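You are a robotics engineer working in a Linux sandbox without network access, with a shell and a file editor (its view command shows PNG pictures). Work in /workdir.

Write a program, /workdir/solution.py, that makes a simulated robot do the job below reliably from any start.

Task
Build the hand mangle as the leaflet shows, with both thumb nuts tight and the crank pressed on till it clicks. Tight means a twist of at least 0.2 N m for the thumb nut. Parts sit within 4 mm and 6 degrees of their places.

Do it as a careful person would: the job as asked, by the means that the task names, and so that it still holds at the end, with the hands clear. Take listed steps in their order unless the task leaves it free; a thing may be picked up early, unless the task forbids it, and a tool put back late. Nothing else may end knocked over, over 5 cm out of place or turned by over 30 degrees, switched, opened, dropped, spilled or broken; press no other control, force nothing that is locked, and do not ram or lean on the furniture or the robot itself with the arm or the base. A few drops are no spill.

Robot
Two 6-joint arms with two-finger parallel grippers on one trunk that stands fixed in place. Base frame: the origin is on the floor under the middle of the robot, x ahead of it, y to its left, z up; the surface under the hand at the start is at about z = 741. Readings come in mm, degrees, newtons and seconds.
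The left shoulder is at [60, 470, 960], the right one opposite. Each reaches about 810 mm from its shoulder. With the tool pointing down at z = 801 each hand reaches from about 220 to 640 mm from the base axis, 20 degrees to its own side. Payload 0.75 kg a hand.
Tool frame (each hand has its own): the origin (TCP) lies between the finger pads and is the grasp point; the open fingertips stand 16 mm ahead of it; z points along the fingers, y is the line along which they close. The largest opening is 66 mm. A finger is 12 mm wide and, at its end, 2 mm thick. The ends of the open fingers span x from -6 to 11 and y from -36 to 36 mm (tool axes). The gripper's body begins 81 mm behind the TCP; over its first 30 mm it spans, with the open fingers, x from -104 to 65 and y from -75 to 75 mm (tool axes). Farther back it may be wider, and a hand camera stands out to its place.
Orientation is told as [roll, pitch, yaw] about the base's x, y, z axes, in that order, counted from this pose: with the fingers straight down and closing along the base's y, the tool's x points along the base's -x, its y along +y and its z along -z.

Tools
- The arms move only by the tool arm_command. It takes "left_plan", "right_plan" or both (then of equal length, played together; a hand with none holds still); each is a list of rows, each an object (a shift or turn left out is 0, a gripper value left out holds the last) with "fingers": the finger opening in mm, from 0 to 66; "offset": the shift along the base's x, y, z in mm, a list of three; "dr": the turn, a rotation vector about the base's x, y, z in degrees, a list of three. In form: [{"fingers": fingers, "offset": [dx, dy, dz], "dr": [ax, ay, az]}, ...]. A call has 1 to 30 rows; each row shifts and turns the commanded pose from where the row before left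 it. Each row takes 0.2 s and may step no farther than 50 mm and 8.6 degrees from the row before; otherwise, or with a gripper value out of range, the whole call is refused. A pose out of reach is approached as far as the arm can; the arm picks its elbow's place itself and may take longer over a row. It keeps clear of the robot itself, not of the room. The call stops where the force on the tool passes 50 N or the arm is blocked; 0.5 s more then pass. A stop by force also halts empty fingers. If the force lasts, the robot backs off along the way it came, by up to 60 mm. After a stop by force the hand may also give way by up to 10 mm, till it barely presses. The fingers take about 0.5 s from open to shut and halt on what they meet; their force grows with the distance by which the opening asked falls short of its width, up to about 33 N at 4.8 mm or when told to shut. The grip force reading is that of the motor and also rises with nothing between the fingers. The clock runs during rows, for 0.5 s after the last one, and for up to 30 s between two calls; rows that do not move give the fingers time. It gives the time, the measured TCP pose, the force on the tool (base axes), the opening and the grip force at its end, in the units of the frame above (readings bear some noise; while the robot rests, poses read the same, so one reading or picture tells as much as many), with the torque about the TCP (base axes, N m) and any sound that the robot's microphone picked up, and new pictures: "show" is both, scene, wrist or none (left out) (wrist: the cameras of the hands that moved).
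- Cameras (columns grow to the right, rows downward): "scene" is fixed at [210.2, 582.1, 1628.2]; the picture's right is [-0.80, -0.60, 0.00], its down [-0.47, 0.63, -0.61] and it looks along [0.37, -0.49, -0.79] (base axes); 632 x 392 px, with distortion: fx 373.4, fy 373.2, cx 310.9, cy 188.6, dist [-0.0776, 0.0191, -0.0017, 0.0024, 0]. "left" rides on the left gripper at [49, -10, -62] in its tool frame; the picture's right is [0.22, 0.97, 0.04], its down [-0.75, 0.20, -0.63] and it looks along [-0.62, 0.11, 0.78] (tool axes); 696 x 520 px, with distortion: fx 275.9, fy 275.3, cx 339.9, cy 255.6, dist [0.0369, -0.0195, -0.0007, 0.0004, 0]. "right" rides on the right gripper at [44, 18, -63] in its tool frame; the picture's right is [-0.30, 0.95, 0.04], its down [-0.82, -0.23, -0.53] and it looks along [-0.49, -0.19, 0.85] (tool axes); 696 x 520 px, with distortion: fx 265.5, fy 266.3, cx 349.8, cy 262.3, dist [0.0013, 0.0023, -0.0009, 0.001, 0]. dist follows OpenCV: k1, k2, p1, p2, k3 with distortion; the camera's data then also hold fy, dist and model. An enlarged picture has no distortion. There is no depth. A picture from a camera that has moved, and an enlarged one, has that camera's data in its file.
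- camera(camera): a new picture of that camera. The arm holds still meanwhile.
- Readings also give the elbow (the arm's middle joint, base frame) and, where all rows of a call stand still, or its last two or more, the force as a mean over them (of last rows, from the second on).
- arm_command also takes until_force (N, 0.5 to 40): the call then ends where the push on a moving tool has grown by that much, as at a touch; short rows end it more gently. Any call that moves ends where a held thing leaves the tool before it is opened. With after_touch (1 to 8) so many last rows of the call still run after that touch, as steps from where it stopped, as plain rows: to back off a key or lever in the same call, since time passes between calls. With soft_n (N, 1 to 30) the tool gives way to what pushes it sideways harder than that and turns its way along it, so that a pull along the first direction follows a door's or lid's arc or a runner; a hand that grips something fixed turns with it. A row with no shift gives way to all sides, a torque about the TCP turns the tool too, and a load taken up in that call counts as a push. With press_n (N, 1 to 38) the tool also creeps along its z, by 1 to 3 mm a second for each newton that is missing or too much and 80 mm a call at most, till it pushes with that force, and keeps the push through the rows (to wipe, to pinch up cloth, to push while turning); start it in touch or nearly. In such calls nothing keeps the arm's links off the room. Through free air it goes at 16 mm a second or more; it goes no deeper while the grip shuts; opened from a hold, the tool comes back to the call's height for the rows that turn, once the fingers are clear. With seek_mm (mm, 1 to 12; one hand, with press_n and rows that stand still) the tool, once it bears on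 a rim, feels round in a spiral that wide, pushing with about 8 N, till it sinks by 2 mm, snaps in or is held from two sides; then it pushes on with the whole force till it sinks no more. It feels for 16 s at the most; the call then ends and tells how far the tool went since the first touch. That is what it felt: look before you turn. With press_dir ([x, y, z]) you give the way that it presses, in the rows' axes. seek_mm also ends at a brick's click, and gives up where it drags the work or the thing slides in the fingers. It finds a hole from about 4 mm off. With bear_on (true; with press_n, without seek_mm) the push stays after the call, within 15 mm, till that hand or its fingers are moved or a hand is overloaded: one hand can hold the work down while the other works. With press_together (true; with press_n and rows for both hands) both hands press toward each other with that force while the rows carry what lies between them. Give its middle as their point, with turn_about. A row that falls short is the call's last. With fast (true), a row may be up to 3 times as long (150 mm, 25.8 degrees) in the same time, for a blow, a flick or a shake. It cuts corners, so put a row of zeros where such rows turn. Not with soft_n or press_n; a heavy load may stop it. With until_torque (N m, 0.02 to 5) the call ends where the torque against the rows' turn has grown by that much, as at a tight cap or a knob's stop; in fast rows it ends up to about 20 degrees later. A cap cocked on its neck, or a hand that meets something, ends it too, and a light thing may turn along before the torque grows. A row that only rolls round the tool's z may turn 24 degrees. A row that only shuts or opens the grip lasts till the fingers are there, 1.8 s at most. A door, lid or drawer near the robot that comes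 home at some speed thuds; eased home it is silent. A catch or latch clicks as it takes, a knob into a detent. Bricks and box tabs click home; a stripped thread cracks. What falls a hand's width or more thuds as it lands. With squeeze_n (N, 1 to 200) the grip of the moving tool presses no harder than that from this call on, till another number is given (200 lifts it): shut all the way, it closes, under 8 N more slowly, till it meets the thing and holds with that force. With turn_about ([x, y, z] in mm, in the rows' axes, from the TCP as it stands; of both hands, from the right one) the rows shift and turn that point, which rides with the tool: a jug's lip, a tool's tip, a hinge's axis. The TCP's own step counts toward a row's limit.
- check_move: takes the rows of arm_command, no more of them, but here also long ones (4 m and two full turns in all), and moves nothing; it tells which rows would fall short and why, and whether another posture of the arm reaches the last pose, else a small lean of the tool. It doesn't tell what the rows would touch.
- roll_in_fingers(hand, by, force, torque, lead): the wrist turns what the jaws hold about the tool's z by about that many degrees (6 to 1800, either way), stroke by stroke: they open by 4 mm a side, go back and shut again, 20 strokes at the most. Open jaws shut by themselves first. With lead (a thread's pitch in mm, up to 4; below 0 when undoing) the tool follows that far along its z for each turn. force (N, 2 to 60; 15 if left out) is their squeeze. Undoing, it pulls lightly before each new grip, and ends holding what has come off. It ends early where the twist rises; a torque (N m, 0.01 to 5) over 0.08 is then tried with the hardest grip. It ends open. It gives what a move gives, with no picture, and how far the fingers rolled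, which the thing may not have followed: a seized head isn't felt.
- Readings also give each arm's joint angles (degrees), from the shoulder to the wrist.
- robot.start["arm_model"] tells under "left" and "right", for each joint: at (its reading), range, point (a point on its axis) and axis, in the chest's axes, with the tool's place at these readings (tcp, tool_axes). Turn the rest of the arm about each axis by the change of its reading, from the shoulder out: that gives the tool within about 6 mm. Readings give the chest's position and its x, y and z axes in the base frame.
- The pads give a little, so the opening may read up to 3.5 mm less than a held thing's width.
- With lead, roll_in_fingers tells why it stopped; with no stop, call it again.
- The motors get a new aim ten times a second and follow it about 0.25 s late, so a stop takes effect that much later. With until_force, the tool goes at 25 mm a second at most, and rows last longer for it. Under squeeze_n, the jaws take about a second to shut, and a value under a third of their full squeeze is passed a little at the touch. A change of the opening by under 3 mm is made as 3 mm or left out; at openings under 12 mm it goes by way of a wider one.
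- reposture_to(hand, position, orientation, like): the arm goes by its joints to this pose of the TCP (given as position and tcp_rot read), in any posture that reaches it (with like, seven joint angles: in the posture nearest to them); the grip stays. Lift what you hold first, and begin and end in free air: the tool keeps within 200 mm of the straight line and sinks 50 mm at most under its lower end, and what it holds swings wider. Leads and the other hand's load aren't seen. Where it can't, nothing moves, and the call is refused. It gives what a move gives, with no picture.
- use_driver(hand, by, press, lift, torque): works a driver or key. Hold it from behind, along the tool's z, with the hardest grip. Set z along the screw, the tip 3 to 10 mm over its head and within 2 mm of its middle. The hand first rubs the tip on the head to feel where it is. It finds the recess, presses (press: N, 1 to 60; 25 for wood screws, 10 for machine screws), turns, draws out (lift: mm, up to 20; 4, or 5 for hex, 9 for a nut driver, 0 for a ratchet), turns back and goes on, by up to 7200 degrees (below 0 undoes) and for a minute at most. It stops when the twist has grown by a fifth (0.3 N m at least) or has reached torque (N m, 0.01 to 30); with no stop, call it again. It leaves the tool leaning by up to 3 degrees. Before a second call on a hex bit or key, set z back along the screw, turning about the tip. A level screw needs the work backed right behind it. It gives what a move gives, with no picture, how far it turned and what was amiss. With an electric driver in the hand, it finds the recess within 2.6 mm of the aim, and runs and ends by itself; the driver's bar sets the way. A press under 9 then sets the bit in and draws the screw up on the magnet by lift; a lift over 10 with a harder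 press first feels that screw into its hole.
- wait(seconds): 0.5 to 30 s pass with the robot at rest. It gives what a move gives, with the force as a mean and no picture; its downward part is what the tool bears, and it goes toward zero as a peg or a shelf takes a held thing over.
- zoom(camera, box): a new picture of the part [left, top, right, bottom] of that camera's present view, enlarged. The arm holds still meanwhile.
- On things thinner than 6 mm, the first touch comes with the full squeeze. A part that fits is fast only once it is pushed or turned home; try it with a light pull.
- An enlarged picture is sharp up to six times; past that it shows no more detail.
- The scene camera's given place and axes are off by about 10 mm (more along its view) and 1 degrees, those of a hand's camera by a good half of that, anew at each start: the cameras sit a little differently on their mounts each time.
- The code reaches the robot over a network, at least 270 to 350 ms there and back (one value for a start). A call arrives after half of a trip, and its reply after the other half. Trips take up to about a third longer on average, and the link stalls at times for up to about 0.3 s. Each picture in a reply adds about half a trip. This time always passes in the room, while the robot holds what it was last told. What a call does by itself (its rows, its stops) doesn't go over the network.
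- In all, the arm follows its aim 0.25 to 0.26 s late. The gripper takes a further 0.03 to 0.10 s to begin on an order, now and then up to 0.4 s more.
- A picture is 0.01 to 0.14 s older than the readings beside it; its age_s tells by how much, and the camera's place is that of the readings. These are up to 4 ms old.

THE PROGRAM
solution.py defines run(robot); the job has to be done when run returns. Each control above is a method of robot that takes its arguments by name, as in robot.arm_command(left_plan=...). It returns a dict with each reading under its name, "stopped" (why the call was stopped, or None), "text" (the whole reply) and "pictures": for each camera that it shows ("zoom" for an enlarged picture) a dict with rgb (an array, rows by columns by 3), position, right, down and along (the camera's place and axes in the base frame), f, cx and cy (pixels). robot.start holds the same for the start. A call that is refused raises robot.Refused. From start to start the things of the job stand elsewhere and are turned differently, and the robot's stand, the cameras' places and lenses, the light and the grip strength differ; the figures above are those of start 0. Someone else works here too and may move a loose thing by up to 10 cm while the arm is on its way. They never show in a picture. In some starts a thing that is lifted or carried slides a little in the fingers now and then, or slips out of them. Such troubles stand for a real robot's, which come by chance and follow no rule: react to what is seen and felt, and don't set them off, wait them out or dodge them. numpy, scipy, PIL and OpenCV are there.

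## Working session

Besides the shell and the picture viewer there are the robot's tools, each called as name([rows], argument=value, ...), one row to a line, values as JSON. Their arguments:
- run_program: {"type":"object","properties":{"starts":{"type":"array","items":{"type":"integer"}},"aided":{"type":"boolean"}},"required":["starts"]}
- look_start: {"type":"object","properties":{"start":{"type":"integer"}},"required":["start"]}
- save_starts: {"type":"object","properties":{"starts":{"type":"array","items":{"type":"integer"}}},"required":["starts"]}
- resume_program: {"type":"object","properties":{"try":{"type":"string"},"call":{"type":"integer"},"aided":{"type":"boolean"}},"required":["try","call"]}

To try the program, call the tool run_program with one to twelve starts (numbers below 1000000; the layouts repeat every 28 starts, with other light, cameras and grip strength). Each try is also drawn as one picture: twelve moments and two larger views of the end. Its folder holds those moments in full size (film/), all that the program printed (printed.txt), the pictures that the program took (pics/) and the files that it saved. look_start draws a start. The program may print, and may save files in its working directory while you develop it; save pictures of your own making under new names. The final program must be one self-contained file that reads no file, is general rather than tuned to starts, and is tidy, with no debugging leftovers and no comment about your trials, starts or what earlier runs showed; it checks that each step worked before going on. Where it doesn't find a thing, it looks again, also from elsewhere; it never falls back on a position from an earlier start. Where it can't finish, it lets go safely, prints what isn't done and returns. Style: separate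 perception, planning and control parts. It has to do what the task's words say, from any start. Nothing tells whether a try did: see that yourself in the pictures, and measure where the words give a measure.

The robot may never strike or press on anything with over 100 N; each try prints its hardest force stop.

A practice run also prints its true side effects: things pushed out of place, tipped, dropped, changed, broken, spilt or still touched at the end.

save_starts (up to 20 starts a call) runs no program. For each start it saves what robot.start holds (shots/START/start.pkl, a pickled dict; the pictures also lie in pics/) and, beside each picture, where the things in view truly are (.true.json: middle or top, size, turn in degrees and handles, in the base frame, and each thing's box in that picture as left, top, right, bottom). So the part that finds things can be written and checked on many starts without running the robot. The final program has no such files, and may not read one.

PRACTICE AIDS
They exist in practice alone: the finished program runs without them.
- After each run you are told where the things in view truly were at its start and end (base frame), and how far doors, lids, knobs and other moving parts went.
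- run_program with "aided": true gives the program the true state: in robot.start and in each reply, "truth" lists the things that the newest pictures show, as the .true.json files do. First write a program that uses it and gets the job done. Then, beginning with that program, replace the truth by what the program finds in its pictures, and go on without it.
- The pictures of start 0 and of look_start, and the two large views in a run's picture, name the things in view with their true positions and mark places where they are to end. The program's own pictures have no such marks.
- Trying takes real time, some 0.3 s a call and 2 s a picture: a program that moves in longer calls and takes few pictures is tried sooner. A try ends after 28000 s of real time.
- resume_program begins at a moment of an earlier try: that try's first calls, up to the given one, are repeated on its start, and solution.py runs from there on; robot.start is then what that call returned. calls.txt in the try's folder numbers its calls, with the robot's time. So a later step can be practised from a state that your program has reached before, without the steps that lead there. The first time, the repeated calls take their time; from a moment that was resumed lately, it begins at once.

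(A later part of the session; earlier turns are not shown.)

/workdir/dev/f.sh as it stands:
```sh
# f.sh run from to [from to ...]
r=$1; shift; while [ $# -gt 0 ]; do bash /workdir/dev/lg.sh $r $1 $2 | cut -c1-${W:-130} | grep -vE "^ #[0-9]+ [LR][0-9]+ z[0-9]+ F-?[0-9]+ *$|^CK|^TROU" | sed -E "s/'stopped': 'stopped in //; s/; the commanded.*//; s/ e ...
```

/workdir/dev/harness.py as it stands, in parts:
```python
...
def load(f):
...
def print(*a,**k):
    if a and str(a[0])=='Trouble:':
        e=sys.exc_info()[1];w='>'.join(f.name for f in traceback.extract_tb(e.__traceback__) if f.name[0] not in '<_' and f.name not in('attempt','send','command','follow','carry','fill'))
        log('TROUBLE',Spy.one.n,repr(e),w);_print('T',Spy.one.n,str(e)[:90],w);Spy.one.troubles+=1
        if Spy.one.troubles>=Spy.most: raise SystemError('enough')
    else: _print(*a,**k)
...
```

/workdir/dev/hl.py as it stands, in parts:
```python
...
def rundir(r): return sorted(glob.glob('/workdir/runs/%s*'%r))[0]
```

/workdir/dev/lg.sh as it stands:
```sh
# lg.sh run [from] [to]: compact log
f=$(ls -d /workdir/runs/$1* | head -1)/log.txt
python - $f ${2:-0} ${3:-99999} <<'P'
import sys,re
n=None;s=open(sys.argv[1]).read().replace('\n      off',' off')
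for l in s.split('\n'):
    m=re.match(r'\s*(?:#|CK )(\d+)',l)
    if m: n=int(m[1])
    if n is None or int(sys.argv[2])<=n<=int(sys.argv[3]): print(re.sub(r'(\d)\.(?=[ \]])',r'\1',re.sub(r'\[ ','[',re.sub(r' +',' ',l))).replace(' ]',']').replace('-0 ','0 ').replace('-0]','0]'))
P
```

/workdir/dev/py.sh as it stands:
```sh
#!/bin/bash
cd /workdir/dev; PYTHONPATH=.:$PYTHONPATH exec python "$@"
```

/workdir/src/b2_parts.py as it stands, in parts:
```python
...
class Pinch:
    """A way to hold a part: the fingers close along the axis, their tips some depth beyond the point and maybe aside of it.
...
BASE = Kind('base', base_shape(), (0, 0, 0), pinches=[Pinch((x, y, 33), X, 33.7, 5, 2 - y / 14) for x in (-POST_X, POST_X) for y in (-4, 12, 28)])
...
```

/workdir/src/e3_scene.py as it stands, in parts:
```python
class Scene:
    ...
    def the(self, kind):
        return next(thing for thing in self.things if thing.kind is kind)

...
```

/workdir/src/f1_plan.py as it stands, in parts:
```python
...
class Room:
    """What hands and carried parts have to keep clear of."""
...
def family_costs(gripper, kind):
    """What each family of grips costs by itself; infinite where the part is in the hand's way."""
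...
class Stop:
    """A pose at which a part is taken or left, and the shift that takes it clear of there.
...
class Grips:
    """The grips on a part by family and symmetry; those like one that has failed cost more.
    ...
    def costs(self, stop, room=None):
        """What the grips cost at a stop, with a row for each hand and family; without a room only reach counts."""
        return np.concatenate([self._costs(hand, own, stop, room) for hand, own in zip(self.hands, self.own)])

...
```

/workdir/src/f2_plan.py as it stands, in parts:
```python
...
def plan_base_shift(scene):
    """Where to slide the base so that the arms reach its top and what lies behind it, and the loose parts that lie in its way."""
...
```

```bash
cd /workdir/dev; W=140 bash f.sh 059_start43 474 531 | grep -v "^ #5[12]. L1\|^ #4[89]. L1\|^ #50. L1" ; grep -A32 "PUT short" ../runs/059_start43/log.txt | tail -34 | grep "arrived\|PUT\|seated" | cut -c1-150
```

```text
 #474 short* 91/288 | bar 86/230
PUT short left pinch (0, 0, 0) skew [0 0] lean 15/21 from [426 311.4 811.4] to [415.9 -38.8 868.2] seat t963
 #476 base 81/237 | short* 90/288 
 #478 base 80/271 d1.0,0.2 | short* 80/291 | post 76/132 d2.7,0.3 | long 91/81
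 #479 L2 z897 F-2 off 4.0,-1.1,4.4
 #480 L2 z888 F-2 off 2.7,-1.4,4.2
 #481 L2 z877 F1 off 1.7,-2.3,6.2 r0.7
 #483 L4 z876 F9 off 1.9,-2.6,7.6 r1.0
 #487 base 75/274 | short* 78>77/282 d1.6,0.2 | post 74/167 d0.9,0.2 | long 82/77 | pan 73/162 | red 77/54
 arrived False h 4.1 [3.3 1.4 4.2 0.5 -0.8 -0.1]
 #488 L5 z878 F1 off 3.2,-4.7,8.0 r1.5
 #492 base 72/277 | short* 78>77/273 d3.1,1.2 | long 82/79 | pan 71/165 | red 81/51
 arrived False h 4.4 [-0.2 1 4.4 0.7 -0.8 -0.1]
 #493 L5 z881 F6 off 10.1,4.2,8.4 r1.1
 #497 base 74/270 | short* 78/277 | post 73/170 d1.1,0.2 | long 84/79 | pan 65/174 | red 79/52
 arrived False h 4.2 [3.1 0.1 4.3 0.6 -0.8 0.5]
 #498 L7 z879 F-2 off -2.5,-8.8,6.7 r2.1
 #502 base 78/277 | short* 78/267 d2.8,1.9 | long 75/79 | pan 57/162 | red 73/72
 arrived False h 2.2 [-6.3 -0.8 2.2 0.8 0.1 -0.5]
 arrived False h 2.2 [-6.3 -0.8 2.2 0.8 0.1 -0.5]
 #503 L3 z899 F-6 off -0.4,0.4,-7.3 r1.0
 #504 base 76/276 | short* 83/269 | long 78/81
PUT short left pinch (0, 0, 0) skew [0 0] lean 22/17 from [415.4 -38.8 888] to [415.8 -39 868] seat t1012
 #505 base 76/277 | short* 84/268 | long 80/81 | red 82/28 d1.3,0.2
 #507 base 77>78/203 | short* 89/270 | red 66/20
 #508 L2 z888 F-2 off -0.4,-1.0,-1.0
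 #509 L2 z885 F12 off 0.9,-2.7,8.6
 #514 base 76/207 | short* 89/267 d1.0,0.5 | post 83/186 d1.4,0.2 | red 84/41
 arrived False h 4.6 [4.3 0.4 4.7 -0.2 -0.6 -0.3]
 #515 L5 z883 F1 off 0.3,-3.8,6.3 r1.1
 #519 base 71/202 | short* 90/266 d0.7,1.4 | pan 84/85 | red 78/56
 arrived False h 2.5 [-4.1 -1 2.5 0.4 0.4 -0.4]
 #520 L6 z884 F10 off -3.5,3.9,6.8 r1.4
 #524 base 78/204 d0.9,0.1 | short* 90/268 d4.0,1.5 | post 80/192 d1.2,0.3 | red 74/61
 arrived False h 2.5 [2.4 1.3 2.5 -0.6 0.5 -0.4]
 #525 L7 z888 F-1 off 5.9,-4.9,7.2 r2.1
 #529 base 75/205 | short* 92/263 d1.1,2.4 
 arrived False h 2.5 [-6.1 -1.4 2.5 0.7 0.2 -0.7]
 arrived False h 2.5 [-6.1 -1.4 2.5 0.7 0.2 -0.7]
 #530 L3 z909 F-6 off -0.7,1.4,-4.2 r0.8
 #531 L30 z1010 F0 {row 11 (left hand): the force on the tool passed its limit at 50 N (the readings are from after t

PUT short left pinch (0, 0, 0) skew [0. 0.] lean 41/39 from [413.6 329.4 812. ] to [416.4 -38.8 867.9] seat t1178
      arrived False h 2.6 [ 6.5  0.4  2.7  0.4 -1.  -0.4]
      arrived False h 3.1 [ 0.5 -0.5  3.1  0.5 -0.8 -0. ]
      arrived False h 3.5 [ 1.  -0.2  3.5  0.3 -0.7 -0.1]
```

```bash
cd /workdir/dev; for f in ../runs/05[459]_*/log.txt; do echo -n "${f:8:11} "; awk '/^PUT (long|short).* seat/{p=1; printf " |%s:", $2} /^PICK|^SURVEY/{p=0} p&&/arrived/{s=$2" "$4" x"$5$6; gsub(/[][]/,"",s); l=substr($2,1,1) $4; if(l!=last) printf " %s", l; last=l} p&&/seated/{gsub(/[][]/,""); printf " S(%s,%s)", $2,$4}' $f; echo; done; sed -n '/^def leaflet_steps/,$p' ../src/b2_parts.py; grep -n "ROLLER" ../src/b2_parts.py | head -20; sed -n '/^class Seat/,/^def /p' ../src/b2_parts.py
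```

```text
054_start28  |long: T0.3 S(-0.3,-0.4) |short: T-0.4 S(0.2,0.2)
054_start29  |long: T-1.1 S(0.7,-0.8) |short: T-1.6 S(-0.6,-0.6)
054_start30 
054_start31  |long: F2.5 T0.6 S(2.,-0.2) |short: T1.0 S(2.4,0.3)
054_start70  |long: F3.4 F4.9 F5.1 T1.1 S(-1.1,0.2) |short: T-0.1 S(-0.5,-2.2)
054_start72 
055_start30  |long: T0.6 S(0.9,-1.) |short: F2.7 F3.1 T0.6 S(1.6,-1.2)
055_start32  |long: T0.7 S(1.4,-0.6) |short: F3.0 T0.6 S(-3.1,-0.6)
055_start33  |long: F2.8 T0.4 S(1.2,-1.1) |short: T0.7 S(0.5,0.)
055_start34  |long: T0.9 S(0.,0.1) |short: T0.3 S(-0.3,0.3)
055_start35 
055_start36  |long: T0.1 S(0.,0.1) |short: T-0.9 S(0.5,-0.)
055_start37  |long: T0.5 S(0.1,-0.4) |short: T0.7 S(1.3,-0.2)
055_start38  |long: T0.4 S(-2.3,-0.5) |short: F3.3 T0.3 S(0.8,-0.9)
055_start39  |long: T-0.1 S(1.7,0.2) |short: |short: T-0.5 S(0.6,0.1)
055_start40  |long: T0.1 S(0.1,-0.4) |short: F3.1 T1.0 S(-2.5,-0.8)
055_start41  |long: T1.3 S(0.7,-0.5) |short: T0.2 S(-2.5,-0.9)
055_start72  |long: T1.1 S(1.9,0.4) |short: F4.2 F5.6 F5.9 F6.2 |short: F3.6 F3.7 F2.0 S(-2.7,0.5)
059_start20  |long: |long: T0.8 S(1.3,-0.7) |short: S(0.2,0.1)
059_start21  |long: T-1.4 S(0.3,-0.) |short: T-0.6 S(0.3,0.3)
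059_start22 
059_start23  |long: T0.2 S(0.3,-1.5) |short: T0.8 S(0.6,0.5)
059_start24  |long: T0.6 S(1.9,-1.) |short: T0.7 S(0.4,0.4)
059_start25  |long: F2.8 T0.6 S(-0.9,-0.6) |short: F4.5 F3.5 F3.3 T1.2 S(-3.,0.3)
059_start26  |long: T0.4 S(1.3,-0.3) |short: F1.3 T-1.0 S(-1.9,-0.4)
059_start27  |long: |long: T0.2 S(2.,-0.5) |short: |short: T0.5 S(0.4,-0.)
059_start43  |long: F3.7 F4.4 T1.3 S(-0.7,0.4) |short: F4.1 F4.4 F4.2 F2.2 |short: F4.6 F2.5 |short: F2.6 F3.1 F3.5 T1.0 S(-1.6,0.1)
059_start45  |long: T0.7 S(2.,-0.6) |short: F3.1 T0.2 S(-3.2,0.)
059_start46  |long: T0.6 S(1.3,1.2) |short: S(1.2,1.8)
059_start47  |long: T0.5 S(1.6,-0.7) |short: T1.0 S(1.1,-0.3)
def leaflet_steps():
    """The seats of each step, in the leaflet's order."""
    def pair(kind, z, *entry):
        return [Seat(kind, shift(x, POST_Y, z), (POST_TOP + 1 - z) * Z, POST, *entry) for x in (-POST_X, POST_X)]

    def roller(kind, z, bearing):
        return [Seat(kind, shift(0, AXLE_Y, z), 9 * Z, bearing)]

    pan = Seat(PAN, shift(0, AXLE_Y, 12), 5 * Z, spare=1.3)
    posts = [Seat(POST, shift(x, POST_Y, 12), 32 * Z, spare=3) for x in (-POST_X, POST_X)]
    bar = Seat(BAR, shift(0, POST_Y, 172.5), (POST_TOP - 171) * Z, POST)
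    crank = Seat(CRANK, shift(149.5, AXLE_Y, 77.3), 13 * X, LONG_ROLLER, [turn(X, angle * DEG) for angle in range(-150, 181, 30)], 5)
    shelf = Seat(SHELF, shift(0, -50, 84), 13 * Z, None, [shift(z=4) @ turn(X, 12 * DEG)])
    return [[pan], posts, pair(BEECH, 44.5), roller(LONG_ROLLER, 77.3, BEECH), pair(RED, 77.5), roller(SHORT_ROLLER, 121.3, RED),
            pair(BLACK, 121.5), pair(SPRING, 144.5, [shift(z=2)], 6), [bar], pair(WASHER, 186.5, [shift(z=3)], 6),
            pair(NUT, 190.5, [shift(z=7)], 3.5), [crank], [shelf]]
260:LONG_ROLLER = Kind('long axle roller', roller_shape(162), (0.5, 0.28, 0), 0.53, (-Z,), repeats(X, 24),
263:SHORT_ROLLER = Kind('short axle roller', roller_shape(134), (0.5, 0.28, 0), 0.5, (-Z,), repeats(X, 24, Z),
265:ROLLERS = (LONG_ROLLER, SHORT_ROLLER)
279:STOCK = [LEAFLET, *BOARDS, POST, POST, LONG_ROLLER, SHORT_ROLLER, BAR, PAN, SHELF, *2 * [RED, BEECH, BLACK, WASHER, NUT, SPRING], CRANK]
308:    crank = Seat(CRANK, shift(149.5, AXLE_Y, 77.3), 13 * X, LONG_ROLLER, [turn(X, angle * DEG) for angle in range(-150, 181, 30)], 5)
310:    return [[pan], posts, pair(BEECH, 44.5), roller(LONG_ROLLER, 77.3, BEECH), pair(RED, 77.5), roller(SHORT_ROLLER, 121.3, RED),
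class Seat:
    """Where a part goes on the base, and the shift that would take it just clear of there.

    guide is the kind of part that it meets first. entries are the poses, against its place, in which it can be let go,
    and spare is how far short of them will do.
    """
    kind: Kind
    place: np.ndarray
    way: np.ndarray
    guide: Kind = None
    entries: tuple = (np.eye(4),)
    spare: float = 2.0


def leaflet_steps():
```

```bash
cd /workdir/dev; ls ../runs/059_start23/*.pkl | head -12 | xargs -n1 basename | tr '\n' ' '; grep -E "^(PICK|TROU|SLIDE|SURV|SHIFT)" ../runs/059_start23/log.txt | head -14 | cut -c1-170; grep -n -B1 -A6 "^BASE" ../src/b2_parts.py;  sed -n '/^def base_shape/,/^$/p' ../src/b2_parts.py; sed -n '/^class Pinch/,/^class Kind/p' ../src/b2_parts.py; cat hl.py; grep -h "^SLIDE\|^SHIFT" ../runs/05[3459]*/log.txt | cut -c1-150 | head -40
```

```text
calls.pkl ck_0000.pkl ck_0036.pkl ck_0052.pkl ck_0069.pkl ck_0106.pkl ck_0123.pkl ck_0149.pkl ck_0190.pkl ck_0219.pkl ck_0254.pkl ck_0286.pkl SURVEY gone [] new [] missing []
PICK red left pinch (0, -36, 34) skew [0. 0.] lean 14/14 from [361.2 -84.9 735.5] to [440.  420.  735.2] table t73
PICK black right pinch (0, -28, 13) skew [0. 0.] lean 14/14 from [ 360.3 -198.8  734.6] to [ 413.9 -525.   740.9] table t141
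SLIDE [ 537.7 -137.3  -93. ] [ 387.9 -117.1  -88.9]
TROUBLE 69 Trouble("the left hand can't take hold of the base") make_room>slide_base>plan_base_grips
SLIDE [ 537.7 -137.3  -93. ] [ 387.7 -117.3  -89. ]
TROUBLE 69 Trouble("the left hand can't take hold of the base") make_room>slide_base>plan_base_grips
SLIDE [ 537.7 -137.3  -93. ] [ 387.7 -117.3  -89. ]
TROUBLE 69 Trouble("the left hand can't take hold of the base") make_room>slide_base>plan_base_grips
SLIDE [ 537.7 -137.3  -93. ] [ 387.7 -117.3  -89. ]
TROUBLE 69 Trouble("the left hand can't take hold of the base") make_room>slide_base>plan_base_grips
SLIDE [ 538.2 -136.7  -92.8] [ 388.2 -116.7  -88.8]
TROUBLE 106 Trouble("the left hand can't take hold of the base") make_room>slide_base>plan_base_grips
SLIDE [ 538.2 -136.7  -92.8] [ 388.2 -116.7  -88.8]
249-FIXTURES = (LEAFLET, *FLOORS)
250:BASE = Kind('base', base_shape(), (0, 0, 0), pinches=[Pinch((x, y, 33), X, 33.7, 5, 2 - y / 14) for x in (-POST_X, POST_X) for y in (-4, 12, 28)])
251-FLAT = (BASE, *FIXTURES)
252-PAN = Kind('drip pan', pan_shape(), (-0.15, 0.29, 0.02), 0.05, (-Z, Z, Y), repeats(Z, 2),
253-           [Pinch((0, 0, 14), Y, 56, 4), Pinch((74.3, 0, 16), X, 2, 4, 11, blur=3.5)])
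254-POST = Kind('square post', post_shape(), (-0.2, 0.38, -0.14), 0.1, (-Z, X), repeats(Z, 4),
255-            [Pinch((0, 0, z), X, 14, 8, cost) for z, cost in ((160, 0.5), (130, 0.2), (100, 0))] + [Pinch((0, 0, 110), X, 14, 3, 2)],
256-            waist=(0, 0, 130))
def base_shape():
    shape = Shape().block((-149.5, -64.5, 1), (149.5, 64.5, 11.5))
    for side in (-1, 1):
        shape.rod((-146, side * 62.5, 9.5), (146, side * 62.5, 9.5), 2.5, sides=0.6, ends=(0, 0), solid=False)
        shape.rod((side * 147.5, -61, 9.5), (side * 147.5, 61, 9.5), 2.5, sides=0.6, ends=(0, 0), solid=False)
        pedestal, pillar, rib = side * POST_X, side * 55, AXLE_Y + side * 31.5
        shape.box((pedestal - 16.85, -14.8, 12), (pedestal + 16.85, 52.7, 44))
        shape.rectangle((pedestal, POST_Y, 44), 7.3, 7.3, 2)
        shape.block((pillar - 7.5, -58.3, 12), (pillar + 7.5, -41.7, 84))
        for x, y in itertools.product((pillar - 6, pillar + 6), (-56.8, -43.2)):
            shape.rod((x, y, 14), (x, y, 82), 2, sides=0.5, ends=(0, 0), solid=False)
        shape.rod((pillar, -50, 84), (pillar, -50, 95), 4, ends=(0.5, 0)).circle((pillar, -50, 97), Z, 2.8, 2)
        shape.box((side * 78.5 - 1.5, -14, 12), (side * 78.5 + 1.5, 26, 17), 0.4, 0, 0.4)
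        shape.box((-30, rib - 1.5, 12), (30, rib + 1.5, 17), 0.4, 0, 0.4)
    return shape

class Pinch:
    """A way to hold a part: the fingers close along the axis, their tips some depth beyond the point and maybe aside of it.

    Where the camera then sees only a corner of the part, that may seem higher than it is, by the blur.
    run is how far the faces run on to either side.
    """
    point: tuple
    axis: np.ndarray
    width: float
    depth: float
    cost: float = 0.0
    aside: float = 0.0
    blur: float = 0.0
    run: float = 40.0


@dataclass(eq=False)
class Kind:
from lib import *
import lib
exec(compile(open('/workdir/dev/harness.py').read(),'harness','exec'),lib.__dict__)
from lib import *
def rundir(r): return sorted(glob.glob('/workdir/runs/%s*'%r))[0]
SLIDE [467.9  59.7 -85.5] [427.8  49.7 -93.5]
SLIDE [531.5  25.1 -80. ] [421.5  15.2 -80. ]
SLIDE [ 571.2   16.5 -106.8] [ 461.3   56.7 -106.8]
SLIDE [ 546.9  -89.9 -109. ] [ 396.9  -19.8 -109. ]
SLIDE [522.3 -17.4 -92.1] [432.3  12.7 -88.1]
SLIDE [ 596.5   31.8 -111.2] [466.5  31.8 -99.2]
SLIDE [543.5 -39.6 -98.2] [413.4   0.4 -94.3]
SLIDE [544.5 -64.6 -91.4] [414.5 -14.6 -91.4]
SLIDE [ 571.4   16.2 -107. ] [ 461.5   56.2 -107. ]
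SLIDE [ 547.7  -91.1 -109.1] [ 388.   -20.4 -109.2]
SLIDE [544.1 -39.7 -98.3] [413.8   0.3 -94.3]
SLIDE [512.1 -23.5 -99.3] [412.1  -3.5 -95.3]
SLIDE [523.   29.5 -91.6] [443.   49.6 -95.6]
SLIDE [ 518.8    9.9 -100. ] [438.8  29.9 -96. ]
SLIDE [ 539.1   39.8 -103.8] [ 459.2   69.7 -107.8]
SLIDE [ 484.6 -147.5 -108.1] [364.8 -87.9 -96. ]
SLIDE [512.1 -65.2 -94.1] [392.2 -35.3 -90.1]
SLIDE [488.7   1.  -89.5] [418.6  11.  -89.5]
SLIDE [ 589.8  -65.8 -107.3] [439.7 -25.8 -91.3]
SLIDE [ 513.4  -50.4 -100. ] [433.4 -20.4 -92. ]
SLIDE [ 513.4  -50.4 -100. ] [433.4 -20.4 -92. ]
SLIDE [ 513.4  -50.4 -100. ] [433.4 -20.4 -92. ]
SLIDE [ 513.4  -50.4 -100. ] [433.4 -20.4 -92. ]
SLIDE [ 513.4  -50.4 -100. ] [433.4 -20.4 -92. ]
SLIDE [555.9  -7.7 -81.4] [435.8  12.3 -85.5]
SLIDE [562.   49.5 -96.4] [462.   59.6 -96.4]
SLIDE [ 548.4  -91.  -109.2] [ 388.4  -21.  -109.2]
SLIDE [555.9 -16.4 -82.9] [426.5   3.6 -82.9]
SLIDE [ 537.3    7.5 -104.2] [ 457.2   67.5 -104.2]
SLIDE [529.5  -4.1 -81.8] [429.4  35.8 -85.8]
SLIDE [529.5  -4.5 -81.7] [429.5  35.5 -85.7]
SLIDE [ 537.7 -137.3  -93. ] [ 387.9 -117.1  -88.9]
SLIDE [ 537.7 -137.3  -93. ] [ 387.7 -117.3  -89. ]
SLIDE [ 537.7 -137.3  -93. ] [ 387.7 -117.3  -89. ]
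SLIDE [ 537.7 -137.3  -93. ] [ 387.7 -117.3  -89. ]
SLIDE [ 538.2 -136.7  -92.8] [ 388.2 -116.7  -88.8]
SLIDE [ 538.2 -136.7  -92.8] [ 388.2 -116.7  -88.8]
SLIDE [507.7 -69.2 -93.3] [387.8 -29.3 -97.3]
SLIDE [528.6  20.9 -90.4] [438.7  50.9 -94.4]
SLIDE [560.6  -8.  -83.5] [450.4  31.9 -95.5]
```

View /workdir/runs/059_start23/film/00_0s.png

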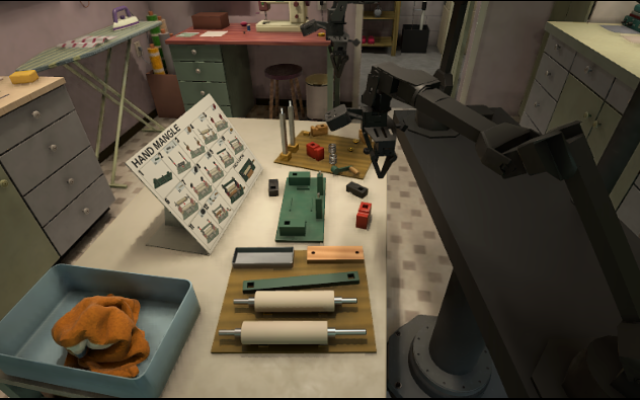

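```bash
cd /workdir/dev; cp -r ../src ../src_bak_0620; sed -n '/^class Kind/,/^def repeats/p' ../src/b2_parts.py | head -90; cat > /tmp/x.py <<'E'
from hl import *
lib.log=lambda *a:None
np.set_printoptions(precision=1,suppress=True,linewidth=170)
job=load(rundir('059_start23')+'/ck_0069.pkl')
S=job.scene; base=S.the(BASE)
BASE.pinches+= [Pinch((x,-50,68),a,w,5,4) for x in (-55,55) for a,w in ((X,15),(Y,16.6))]
BASE.__dict__.pop('grips',None); family_costs.cache_clear()
site,b=plan_base_shift(S)
g=Grips(S,base); room=Room(S,base)
c=(g.costs(Stop(base.pose,Z),room)+g.costs(Stop(site,Z),room)).reshape(2,-1)
for h in (0,1):
    for p in BASE.pinches:
        print(h,p.point,p.axis,'%.1f'%min(c[h][i] for i,q in enumerate(g.pinches) if q is p))
E
./py.sh /tmp/x.py | cut -c1-200
```

```text
class Kind:
    """What is known of a kind of thing.

    colour is its brightness, red against green, and blue against green: logarithms, with the base's paint as zero.
    downs are the directions that can point down as it rests, the usual one first.
    likenesses are the turns after which it looks nearly the same, and mark is a piece that tells them apart.
    notches are points at which a pad could wedge, and waist lies between the two hands as it is handed over.
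    least_match is how well its edges have to match a picture for it to count as seen.
    """
    name: str
    shape: Shape
    colour: tuple = None
    mass: float = 0.0
    downs: tuple = (-Z,)
    symmetries: tuple = (np.eye(4),)
    pinches: tuple = ()
    likenesses: tuple = ()
    mark: Shape = None
    notches: tuple = ()
    waist: tuple = None
    least_match: float = 0.5

    def shown_by(self, fit):
        return fit.match > self.least_match

    def rest(self, down):
        """The pose in which it rests over the origin."""
        T = pose(rotation=Rotation.align_vectors([-Z], [unit(down)])[0].as_matrix())
        points = apply(T, self.shape.vertices)
        return shift(*-(points.min(0) + points.max(0))[:2] / 2, -points[:, 2].min()) @ T

    def slants(self):
        """The directions that can point down as it leans on something."""
        for rest, axis in itertools.product(map(self.rest, self.downs), (X, Y)):
            length = np.ptp(apply(rest, self.shape.vertices) @ axis)
            for rise in (-16, 16, -32, 32, -48, 48, -64, 64, -80, 80):
                if abs(rise) < 0.63 * length:
                    yield unit(rise * axis - np.sqrt(length ** 2 - rise ** 2) * Z) @ rest[:3, :3]

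    def span(self, down):
        """The turn after which it looks the same, resting that way."""
        return 2 * np.pi / sum(angle_between(S[:3, :3] @ down, down) < 0.01 for S in self.symmetries)

    @cached_property
    def axle(self):
        """The axis about which it is round, or zeros."""
        return unit(rotation_vector(self.symmetries[1])) if len(self.symmetries) >= 24 else np.zeros(3)

    def alike(self, T, near):
        """Of the poses that look the same as T, the one that is turned least against another."""
        return max((T @ S for S in self.symmetries), key=lambda option: (option[:3, :3] * near[:3, :3]).sum())

    @cached_property
    def grips(self):
        """A pinch for each family of grips, and the tool's pose in the part's frame by family and symmetry."""
        pinches, poses = [], []
        for pinch, side, angle in itertools.product(self.pinches, (1, -1), np.arange(0, 360, 7.5) * DEG):
            u, v = across(pinch.axis)
            ahead = np.cos(angle) * u + np.sin(angle) * v
            axes = np.c_[np.cross(side * pinch.axis, ahead), side * pinch.axis, ahead]
            grip = pose(pinch.point, axes) @ shift(pinch.aside - PAD_MIDDLE, 0, pinch.depth - FINGERTIP)
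            if any(abs(apply(inverse(grip), notch)[0] - PAD_MIDDLE) < 4 and apply(inverse(grip), notch)[2] < FINGERTIP + 2 for notch in self.notches):
                continue
            if not poses or np.abs(np.array(poses) - grip).max((2, 3)).min() > 1e-3:
                pinches.append(pinch)
                poses.append(np.array(self.symmetries) @ grip)
        return pinches, np.array(poses)


def repeats(axis, count, flip=None, height=0.0):
0 (-117.0, -4, 33) [1. 0. 0.] inf
0 (-117.0, 12, 33) [1. 0. 0.] inf
0 (-117.0, 28, 33) [1. 0. 0.] inf
0 (117.0, -4, 33) [1. 0. 0.] inf
0 (117.0, 12, 33) [1. 0. 0.] inf
0 (117.0, 28, 33) [1. 0. 0.] inf
0 (-55, -50, 68) [1. 0. 0.] inf
0 (-55, -50, 68) [0. 1. 0.] inf
0 (55, -50, 68) [1. 0. 0.] inf
0 (55, -50, 68) [0. 1. 0.] inf
1 (-117.0, -4, 33) [1. 0. 0.] 10.0
1 (-117.0, 12, 33) [1. 0. 0.] inf
1 (-117.0, 28, 33) [1. 0. 0.] inf
1 (117.0, -4, 33) [1. 0. 0.] 2.5
1 (117.0, 12, 33) [1. 0. 0.] 1.4
1 (117.0, 28, 33) [1. 0. 0.] 0.2
1 (-55, -50, 68) [1. 0. 0.] 4.2
1 (-55, -50, 68) [0. 1. 0.] 4.2
1 (55, -50, 68) [1. 0. 0.] 4.2
1 (55, -50, 68) [0. 1. 0.] 4.2
```

```bash
cd /workdir/dev; grep -n -A3 "^def unit" ../src/a_geom.py; sed -n 1,22p ../src/a_geom.py; cat harness.py
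```

```text
32:def unit(v):
33-    v = np.asarray(v, float)
34-    return v / np.maximum(norm(v, axis=-1, keepdims=True), 1e-12)
35-
import itertools
from collections import Counter
from contextlib import contextmanager
from copy import copy
from dataclasses import dataclass, replace
from functools import cached_property, lru_cache

import cv2
import numpy as np
from scipy.linalg import block_diag
from scipy.spatial import ConvexHull
from scipy.spatial.transform import Rotation


class Trouble(Exception):
    """A step didn't work as planned."""


class Lost(Trouble):
    """Something isn't where it was seen."""


# executed after src in the same namespace
import pickle,time,os,sys,traceback,resource
np.set_printoptions(precision=1,suppress=True,linewidth=200)
KINDS={k.name:k for k in STOCK+[BASE,TABLE]}
CLASSES={n:c for n,c in list(globals().items()) if isinstance(c,type) and n in 'Job Arm Servo Scene Hand Thing Frame Joints Estimate Linkage Gripper Solid Shape Seat Pinch Shot Picture Fit Carry Stop Track'.split()}
class _P(pickle.Pickler):
    def persistent_id(s,o):
        if isinstance(o,Kind): return ('k',o.name)
        if isinstance(o,type) and CLASSES.get(o.__name__) is o: return ('c',o.__name__)
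        if isinstance(o,(Spy,type({}.values()))): return ('r',0)
        if isinstance(o,np.ndarray) and o.dtype==np.uint8 and o.ndim==3: return ('j',cv2.imencode('.jpg',o,[cv2.IMWRITE_JPEG_QUALITY,96,cv2.IMWRITE_JPEG_SAMPLING_FACTOR,cv2.IMWRITE_JPEG_SAMPLING_FACTOR_444])[1].tobytes())
class _U(pickle.Unpickler):
    def persistent_load(s,p):
        return KINDS[p[1]] if p[0]=='k' else CLASSES[p[1]] if p[0]=='c' else Spy.one if p[0]=='r' else cv2.imdecode(np.frombuffer(p[1],np.uint8),1)
def save(o,f):
    with open(f,'wb') as h: _P(h).dump(o)
def load(f):
    o=_U(open(f,'rb')).load();S=o.scene if isinstance(o,Job) else o[0]
    for h in S.hands.values():
        h.__dict__.setdefault('wedged',False)
        if h.joints.parent is None:
            h.joints.parent=S.estimate.add(Frame(None,shift(*h.linkage.shoulder)),errors(3,(.45,.45,0)))
            for t in S.lying(): S.estimate.loosen({t:1},t.middle,freedom(t.middle,(0,0,5)));S.ground(t)
    for t in S.things: t.__dict__.setdefault('missed',False);t.__dict__.setdefault('failed_grips',[])
    return o
def log(*a):
    if Spy.one: print(*a,file=Spy.one.file,flush=True)
    else: print(*a)
D6=np.r_[1,1,1,[1/DEG]*3]
def tw4(t): return '%.1f,%.1f,%.1f'%tuple(t[:3])+(' r%.1f'%(norm(t[3:])/DEG) if norm(t[3:])>.7*DEG else '')
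class Spy:
    one=None;troubles=0;most=5
    def __init__(s,robot,n=0):
        s.robot,s.n,s.start,s.Refused,s.truth,s.t=robot,n,robot.start,robot.Refused,[],0;s.file=open('log.txt','w');Spy.one=s
    def __getattr__(s,name):
        def call(**k):
            s.n+=1;r=getattr(s.robot,name)(**k);s.t=r.get('time_s',s.t)
            with open('calls.pkl','ab') as f: pickle.dump((s.n,name,k,{a:b if a!='pictures' else {c:{x:y for x,y in d.items() if x!='rgb'} for c,d in b.items()} for a,b in r.items()}),f)
            if r.get('pictures'): s.truth=r.get('truth') or []
            if 'time_s' in r:
                for h in ('left','right'):
                    if h+'_plan' in k or k.get('hand')==h:
                        rows=k.get(h+'_plan',[]);o={a:b for a,b in k.items() if '_plan' not in a}
                        snd={a:b for a,b in r.items() if not a.startswith(('left','right','chest')) and a not in('text','time_s','truth','pictures','stops so far') and b and not a.startswith('stopped ')}
                        log('  #%d %s%d'%(s.n,h[0].upper(),len(rows)),'z%.0f'%r[h+'_position'][2],'F%.0f'%r[h+'_ft_force'][2],'w%.1f'%r[h+'_gripper_width'] if any('fingers' in x for x in rows) else '',o or '',snd or '',r['text'][:300] if name!='arm_command' else '')
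            return r
        return call
def short(t): return t.kind.name.split()[0 if 'bear' in t.kind.name or 'roll' in t.kind.name else -1]
def truth_err(S,t):
    L=[x for x in (Spy.one.truth if Spy.one else []) if x['name'].endswith(t.kind.name) and 'centre' in x]
    if not L: return ''
    x=min(L,key=lambda x:norm(t.middle-x['centre']));e=t.middle-x['centre']
    return 'e(%.0f,%.0f,%.0f)'%tuple(e) if norm(e)<40 else 'e?'
def patch(cls,name):
    def deco(f):
        old=getattr(cls,name) if isinstance(cls,type) else globals()[name]
        new=lambda *a,**k:f(old,*a,**k)
        setattr(cls,name,new) if isinstance(cls,type) else globals().__setitem__(name,new)
    return deco
_fits=[];_notes=[]
@patch(None,'fit_pose')
def _(old,*a,**k):
    f=old(*a,**k);_fits.append(f);del _fits[:-3];return f
@patch(Scene,'refit')
def _(old,S,shot,t,*a,**k):
    del _fits[:];before=inverse(shot.hand.tool_at(shot.reading))@t.pose;v=old(S,shot,t,*a,**k)
    if v is not None:
        tw=twist_between(before,inverse(shot.hand.tool_at(shot.reading))@t.pose,apply(before,t.kind.shape.middle))
        _notes.append((t,'%s%s %s/%d'%(short(t),'*' if t.holder else '','>'.join(dict.fromkeys('%d'%(100*f.match) for f in _fits)),_fits[0].count)+(' d%.1f,%.1f'%(norm(tw[:3]),norm(tw[3:])/DEG) if norm(tw*D6)>.8 else '')));del _notes[:-30]
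    return v
@patch(Scene,'observe')
def _(old,S,shot,*wanted):
    n=Spy.one.n if Spy.one else 0
    if n: save((S,shot,wanted),'look_%04d.pkl'%n)
    del _notes[:];t=time.process_time();r=old(S,shot,*wanted)
    log('  #%d'%n,' | '.join(s+(' '+truth_err(S,th) if th in wanted[:1] else '') for th,s in _notes));return r
@patch(Arm,'push')
def _(old,arm,*tools,**k):
    old(arm,*tools,**k);log('      off',tw4(twist_between(tools[-1],arm.hand.tool.pose,tools[-1][:3,3])))
@patch(Arm,'run_up')
def _(old,arm,T,o):
    old(arm,T,o);log('      offR',tw4(twist_between(T,arm.hand.tool.pose,T[:3,3])))
@patch(Servo,'learn')
def _(old,sv,q):
    with open('calls.pkl','ab') as f: pickle.dump((Spy.one.n,'learn',dict(mass=sv.state[-1]),{}),f)
    old(sv,q)
@patch(Servo,'carry')
def _(old,sv,m):
    with open('calls.pkl','ab') as f: pickle.dump((Spy.one.n,'carry',dict(mass=m),{}),f)
    old(sv,m)
@patch(Track,'miss')
def _(old,tr):
    m=old(tr);log('      miss %.1f h %.1f'%(m,tr.height()-tr.length),tw4(twist_between(tr.part(tr.height()),tr.thing.pose,tr.thing.pose[:3,3])));return m
for _n in ('pick','put'):
    @patch(None,_n)
    def _(old,arm,t,c,_n=_n):
        log(_n.upper(),short(t),arm.hand.name,'pinch',c.pinch.point,'skew',np.array(c.source.skew)/DEG,'lean %d/%d'%(lean_of((t.pose@c.grip)[:3,2])/DEG,lean_of((c.goal@c.grip)[:3,2])/DEG),'from',t.pose[:3,3],'to',c.goal[:3,3],'seat' if c.stop.seat else 'table','t%d'%Spy.one.t)
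        r=old(arm,t,c)
        if t.seat: log('   seated',twist_between(t.kind.alike(t.seat.place,t.local),t.local,t.local[:3,3])*D6)
        return r
def checkpoint(job,label):
    save(job,'ck_%04d.pkl'%Spy.one.n);log('CK',Spy.one.n,label)
@patch(Job,'carry')
def _(old,job,t,*a,**k):
    checkpoint(job,short(t));return old(job,t,*a,**k)
_print=print
def print(*a,**k):
    if a and str(a[0])=='Trouble:':
        e=sys.exc_info()[1];w='>'.join(f.name for f in traceback.extract_tb(e.__traceback__) if f.name[0] not in '<_' and f.name not in('attempt','send','command','follow','carry','fill'))
        log('TROUBLE',Spy.one.n,repr(e),w);_print('T',Spy.one.n,str(e)[:90],w);Spy.one.troubles+=1
        if Spy.one.troubles>=Spy.most: raise SystemError('enough')
    else: _print(*a,**k)
for _n in('survey','tighten','hang','make_room'):
    @patch(Job,_n)
    def _(old,job,*a,_n=_n):
        checkpoint(job,_n);return old(job,*a)
for _n in('explore','find_anew'):
    @patch(Scene,_n)
    def _(old,S,shots,*a,_n=_n):
        if a and not a[0] and not S.missing(): return []
        if Spy.one: save((S,shots,*a),'survey_%04d.pkl'%Spy.one.n)
        was=list(S.things);r=old(S,shots,*a)
        log('SURVEY gone',[(short(t),t.middle) for t in was if t not in S.things],'new',[(short(t),t.middle,int(t.tilt/DEG)) for t in S.things if was and t not in was],'missing',[k.name for k in Counter(STOCK)-Counter(t.kind for t in S.things)]);return r
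@patch(None,'hand_over')
def _(old,a,b,t,g,k):
    log('HANDOVER',short(t),a.hand.name,g.pinch.point,k.pinch.point);old(a,b,t,g,k)
@patch(None,'swing')
def _(old,arm,cr,c,a):
    log('SWING',arm.hand.name,c.pinch.point,'%.0f by %.0f'%(swing_of(cr)/DEG,a/DEG));old(arm,cr,c,a)
@patch(None,'slide_base')
def _(old,arms,S,g):
    b=S.the(BASE);f=lambda T:np.r_[T[:2,3],yaw_of(T)/DEG];log('SLIDE',f(b.pose),f(g));old(arms,S,g);log('SLID',f(b.pose))
def harness(robot,script,ck=None):
    spy=Spy(robot,int(ck[-8:-4]) if ck else 0);job=load(ck) if ck else Job(spy)
    for a,b in zip(sum(job.steps,[]),sum(leaflet_steps(),[])): a.__dict__.update(b.__dict__)
    for a in job.arms.values(): a.pair=job.arms.values()
    try: script(job)
    except Exception: e=sys.exc_info()[1];print(repr(e),[(f.name,f.lineno) for f in traceback.extract_tb(e.__traceback__) if f.name[0] not in '<_'],traceback.extract_tb(e.__traceback__)[-1].line)
    _print(list(job.undone())[:3]);checkpoint(job,'end');print('calls',spy.n,'time',spy.t,'cpu %d'%time.process_time(),'MB',resource.getrusage(0).ru_maxrss//1024)
@patch(Track,'arrived')
def _(old,tr,*a):
    r=old(tr,*a);A=inverse(tr.anchor.pose);T=A@tr.thing.pose
    log('      arrived',r,'h %.1f'%tr.height(),twist_between(A@tr.part(0),T,apply(T,tr.thing.kind.shape.middle))*D6);return r
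```

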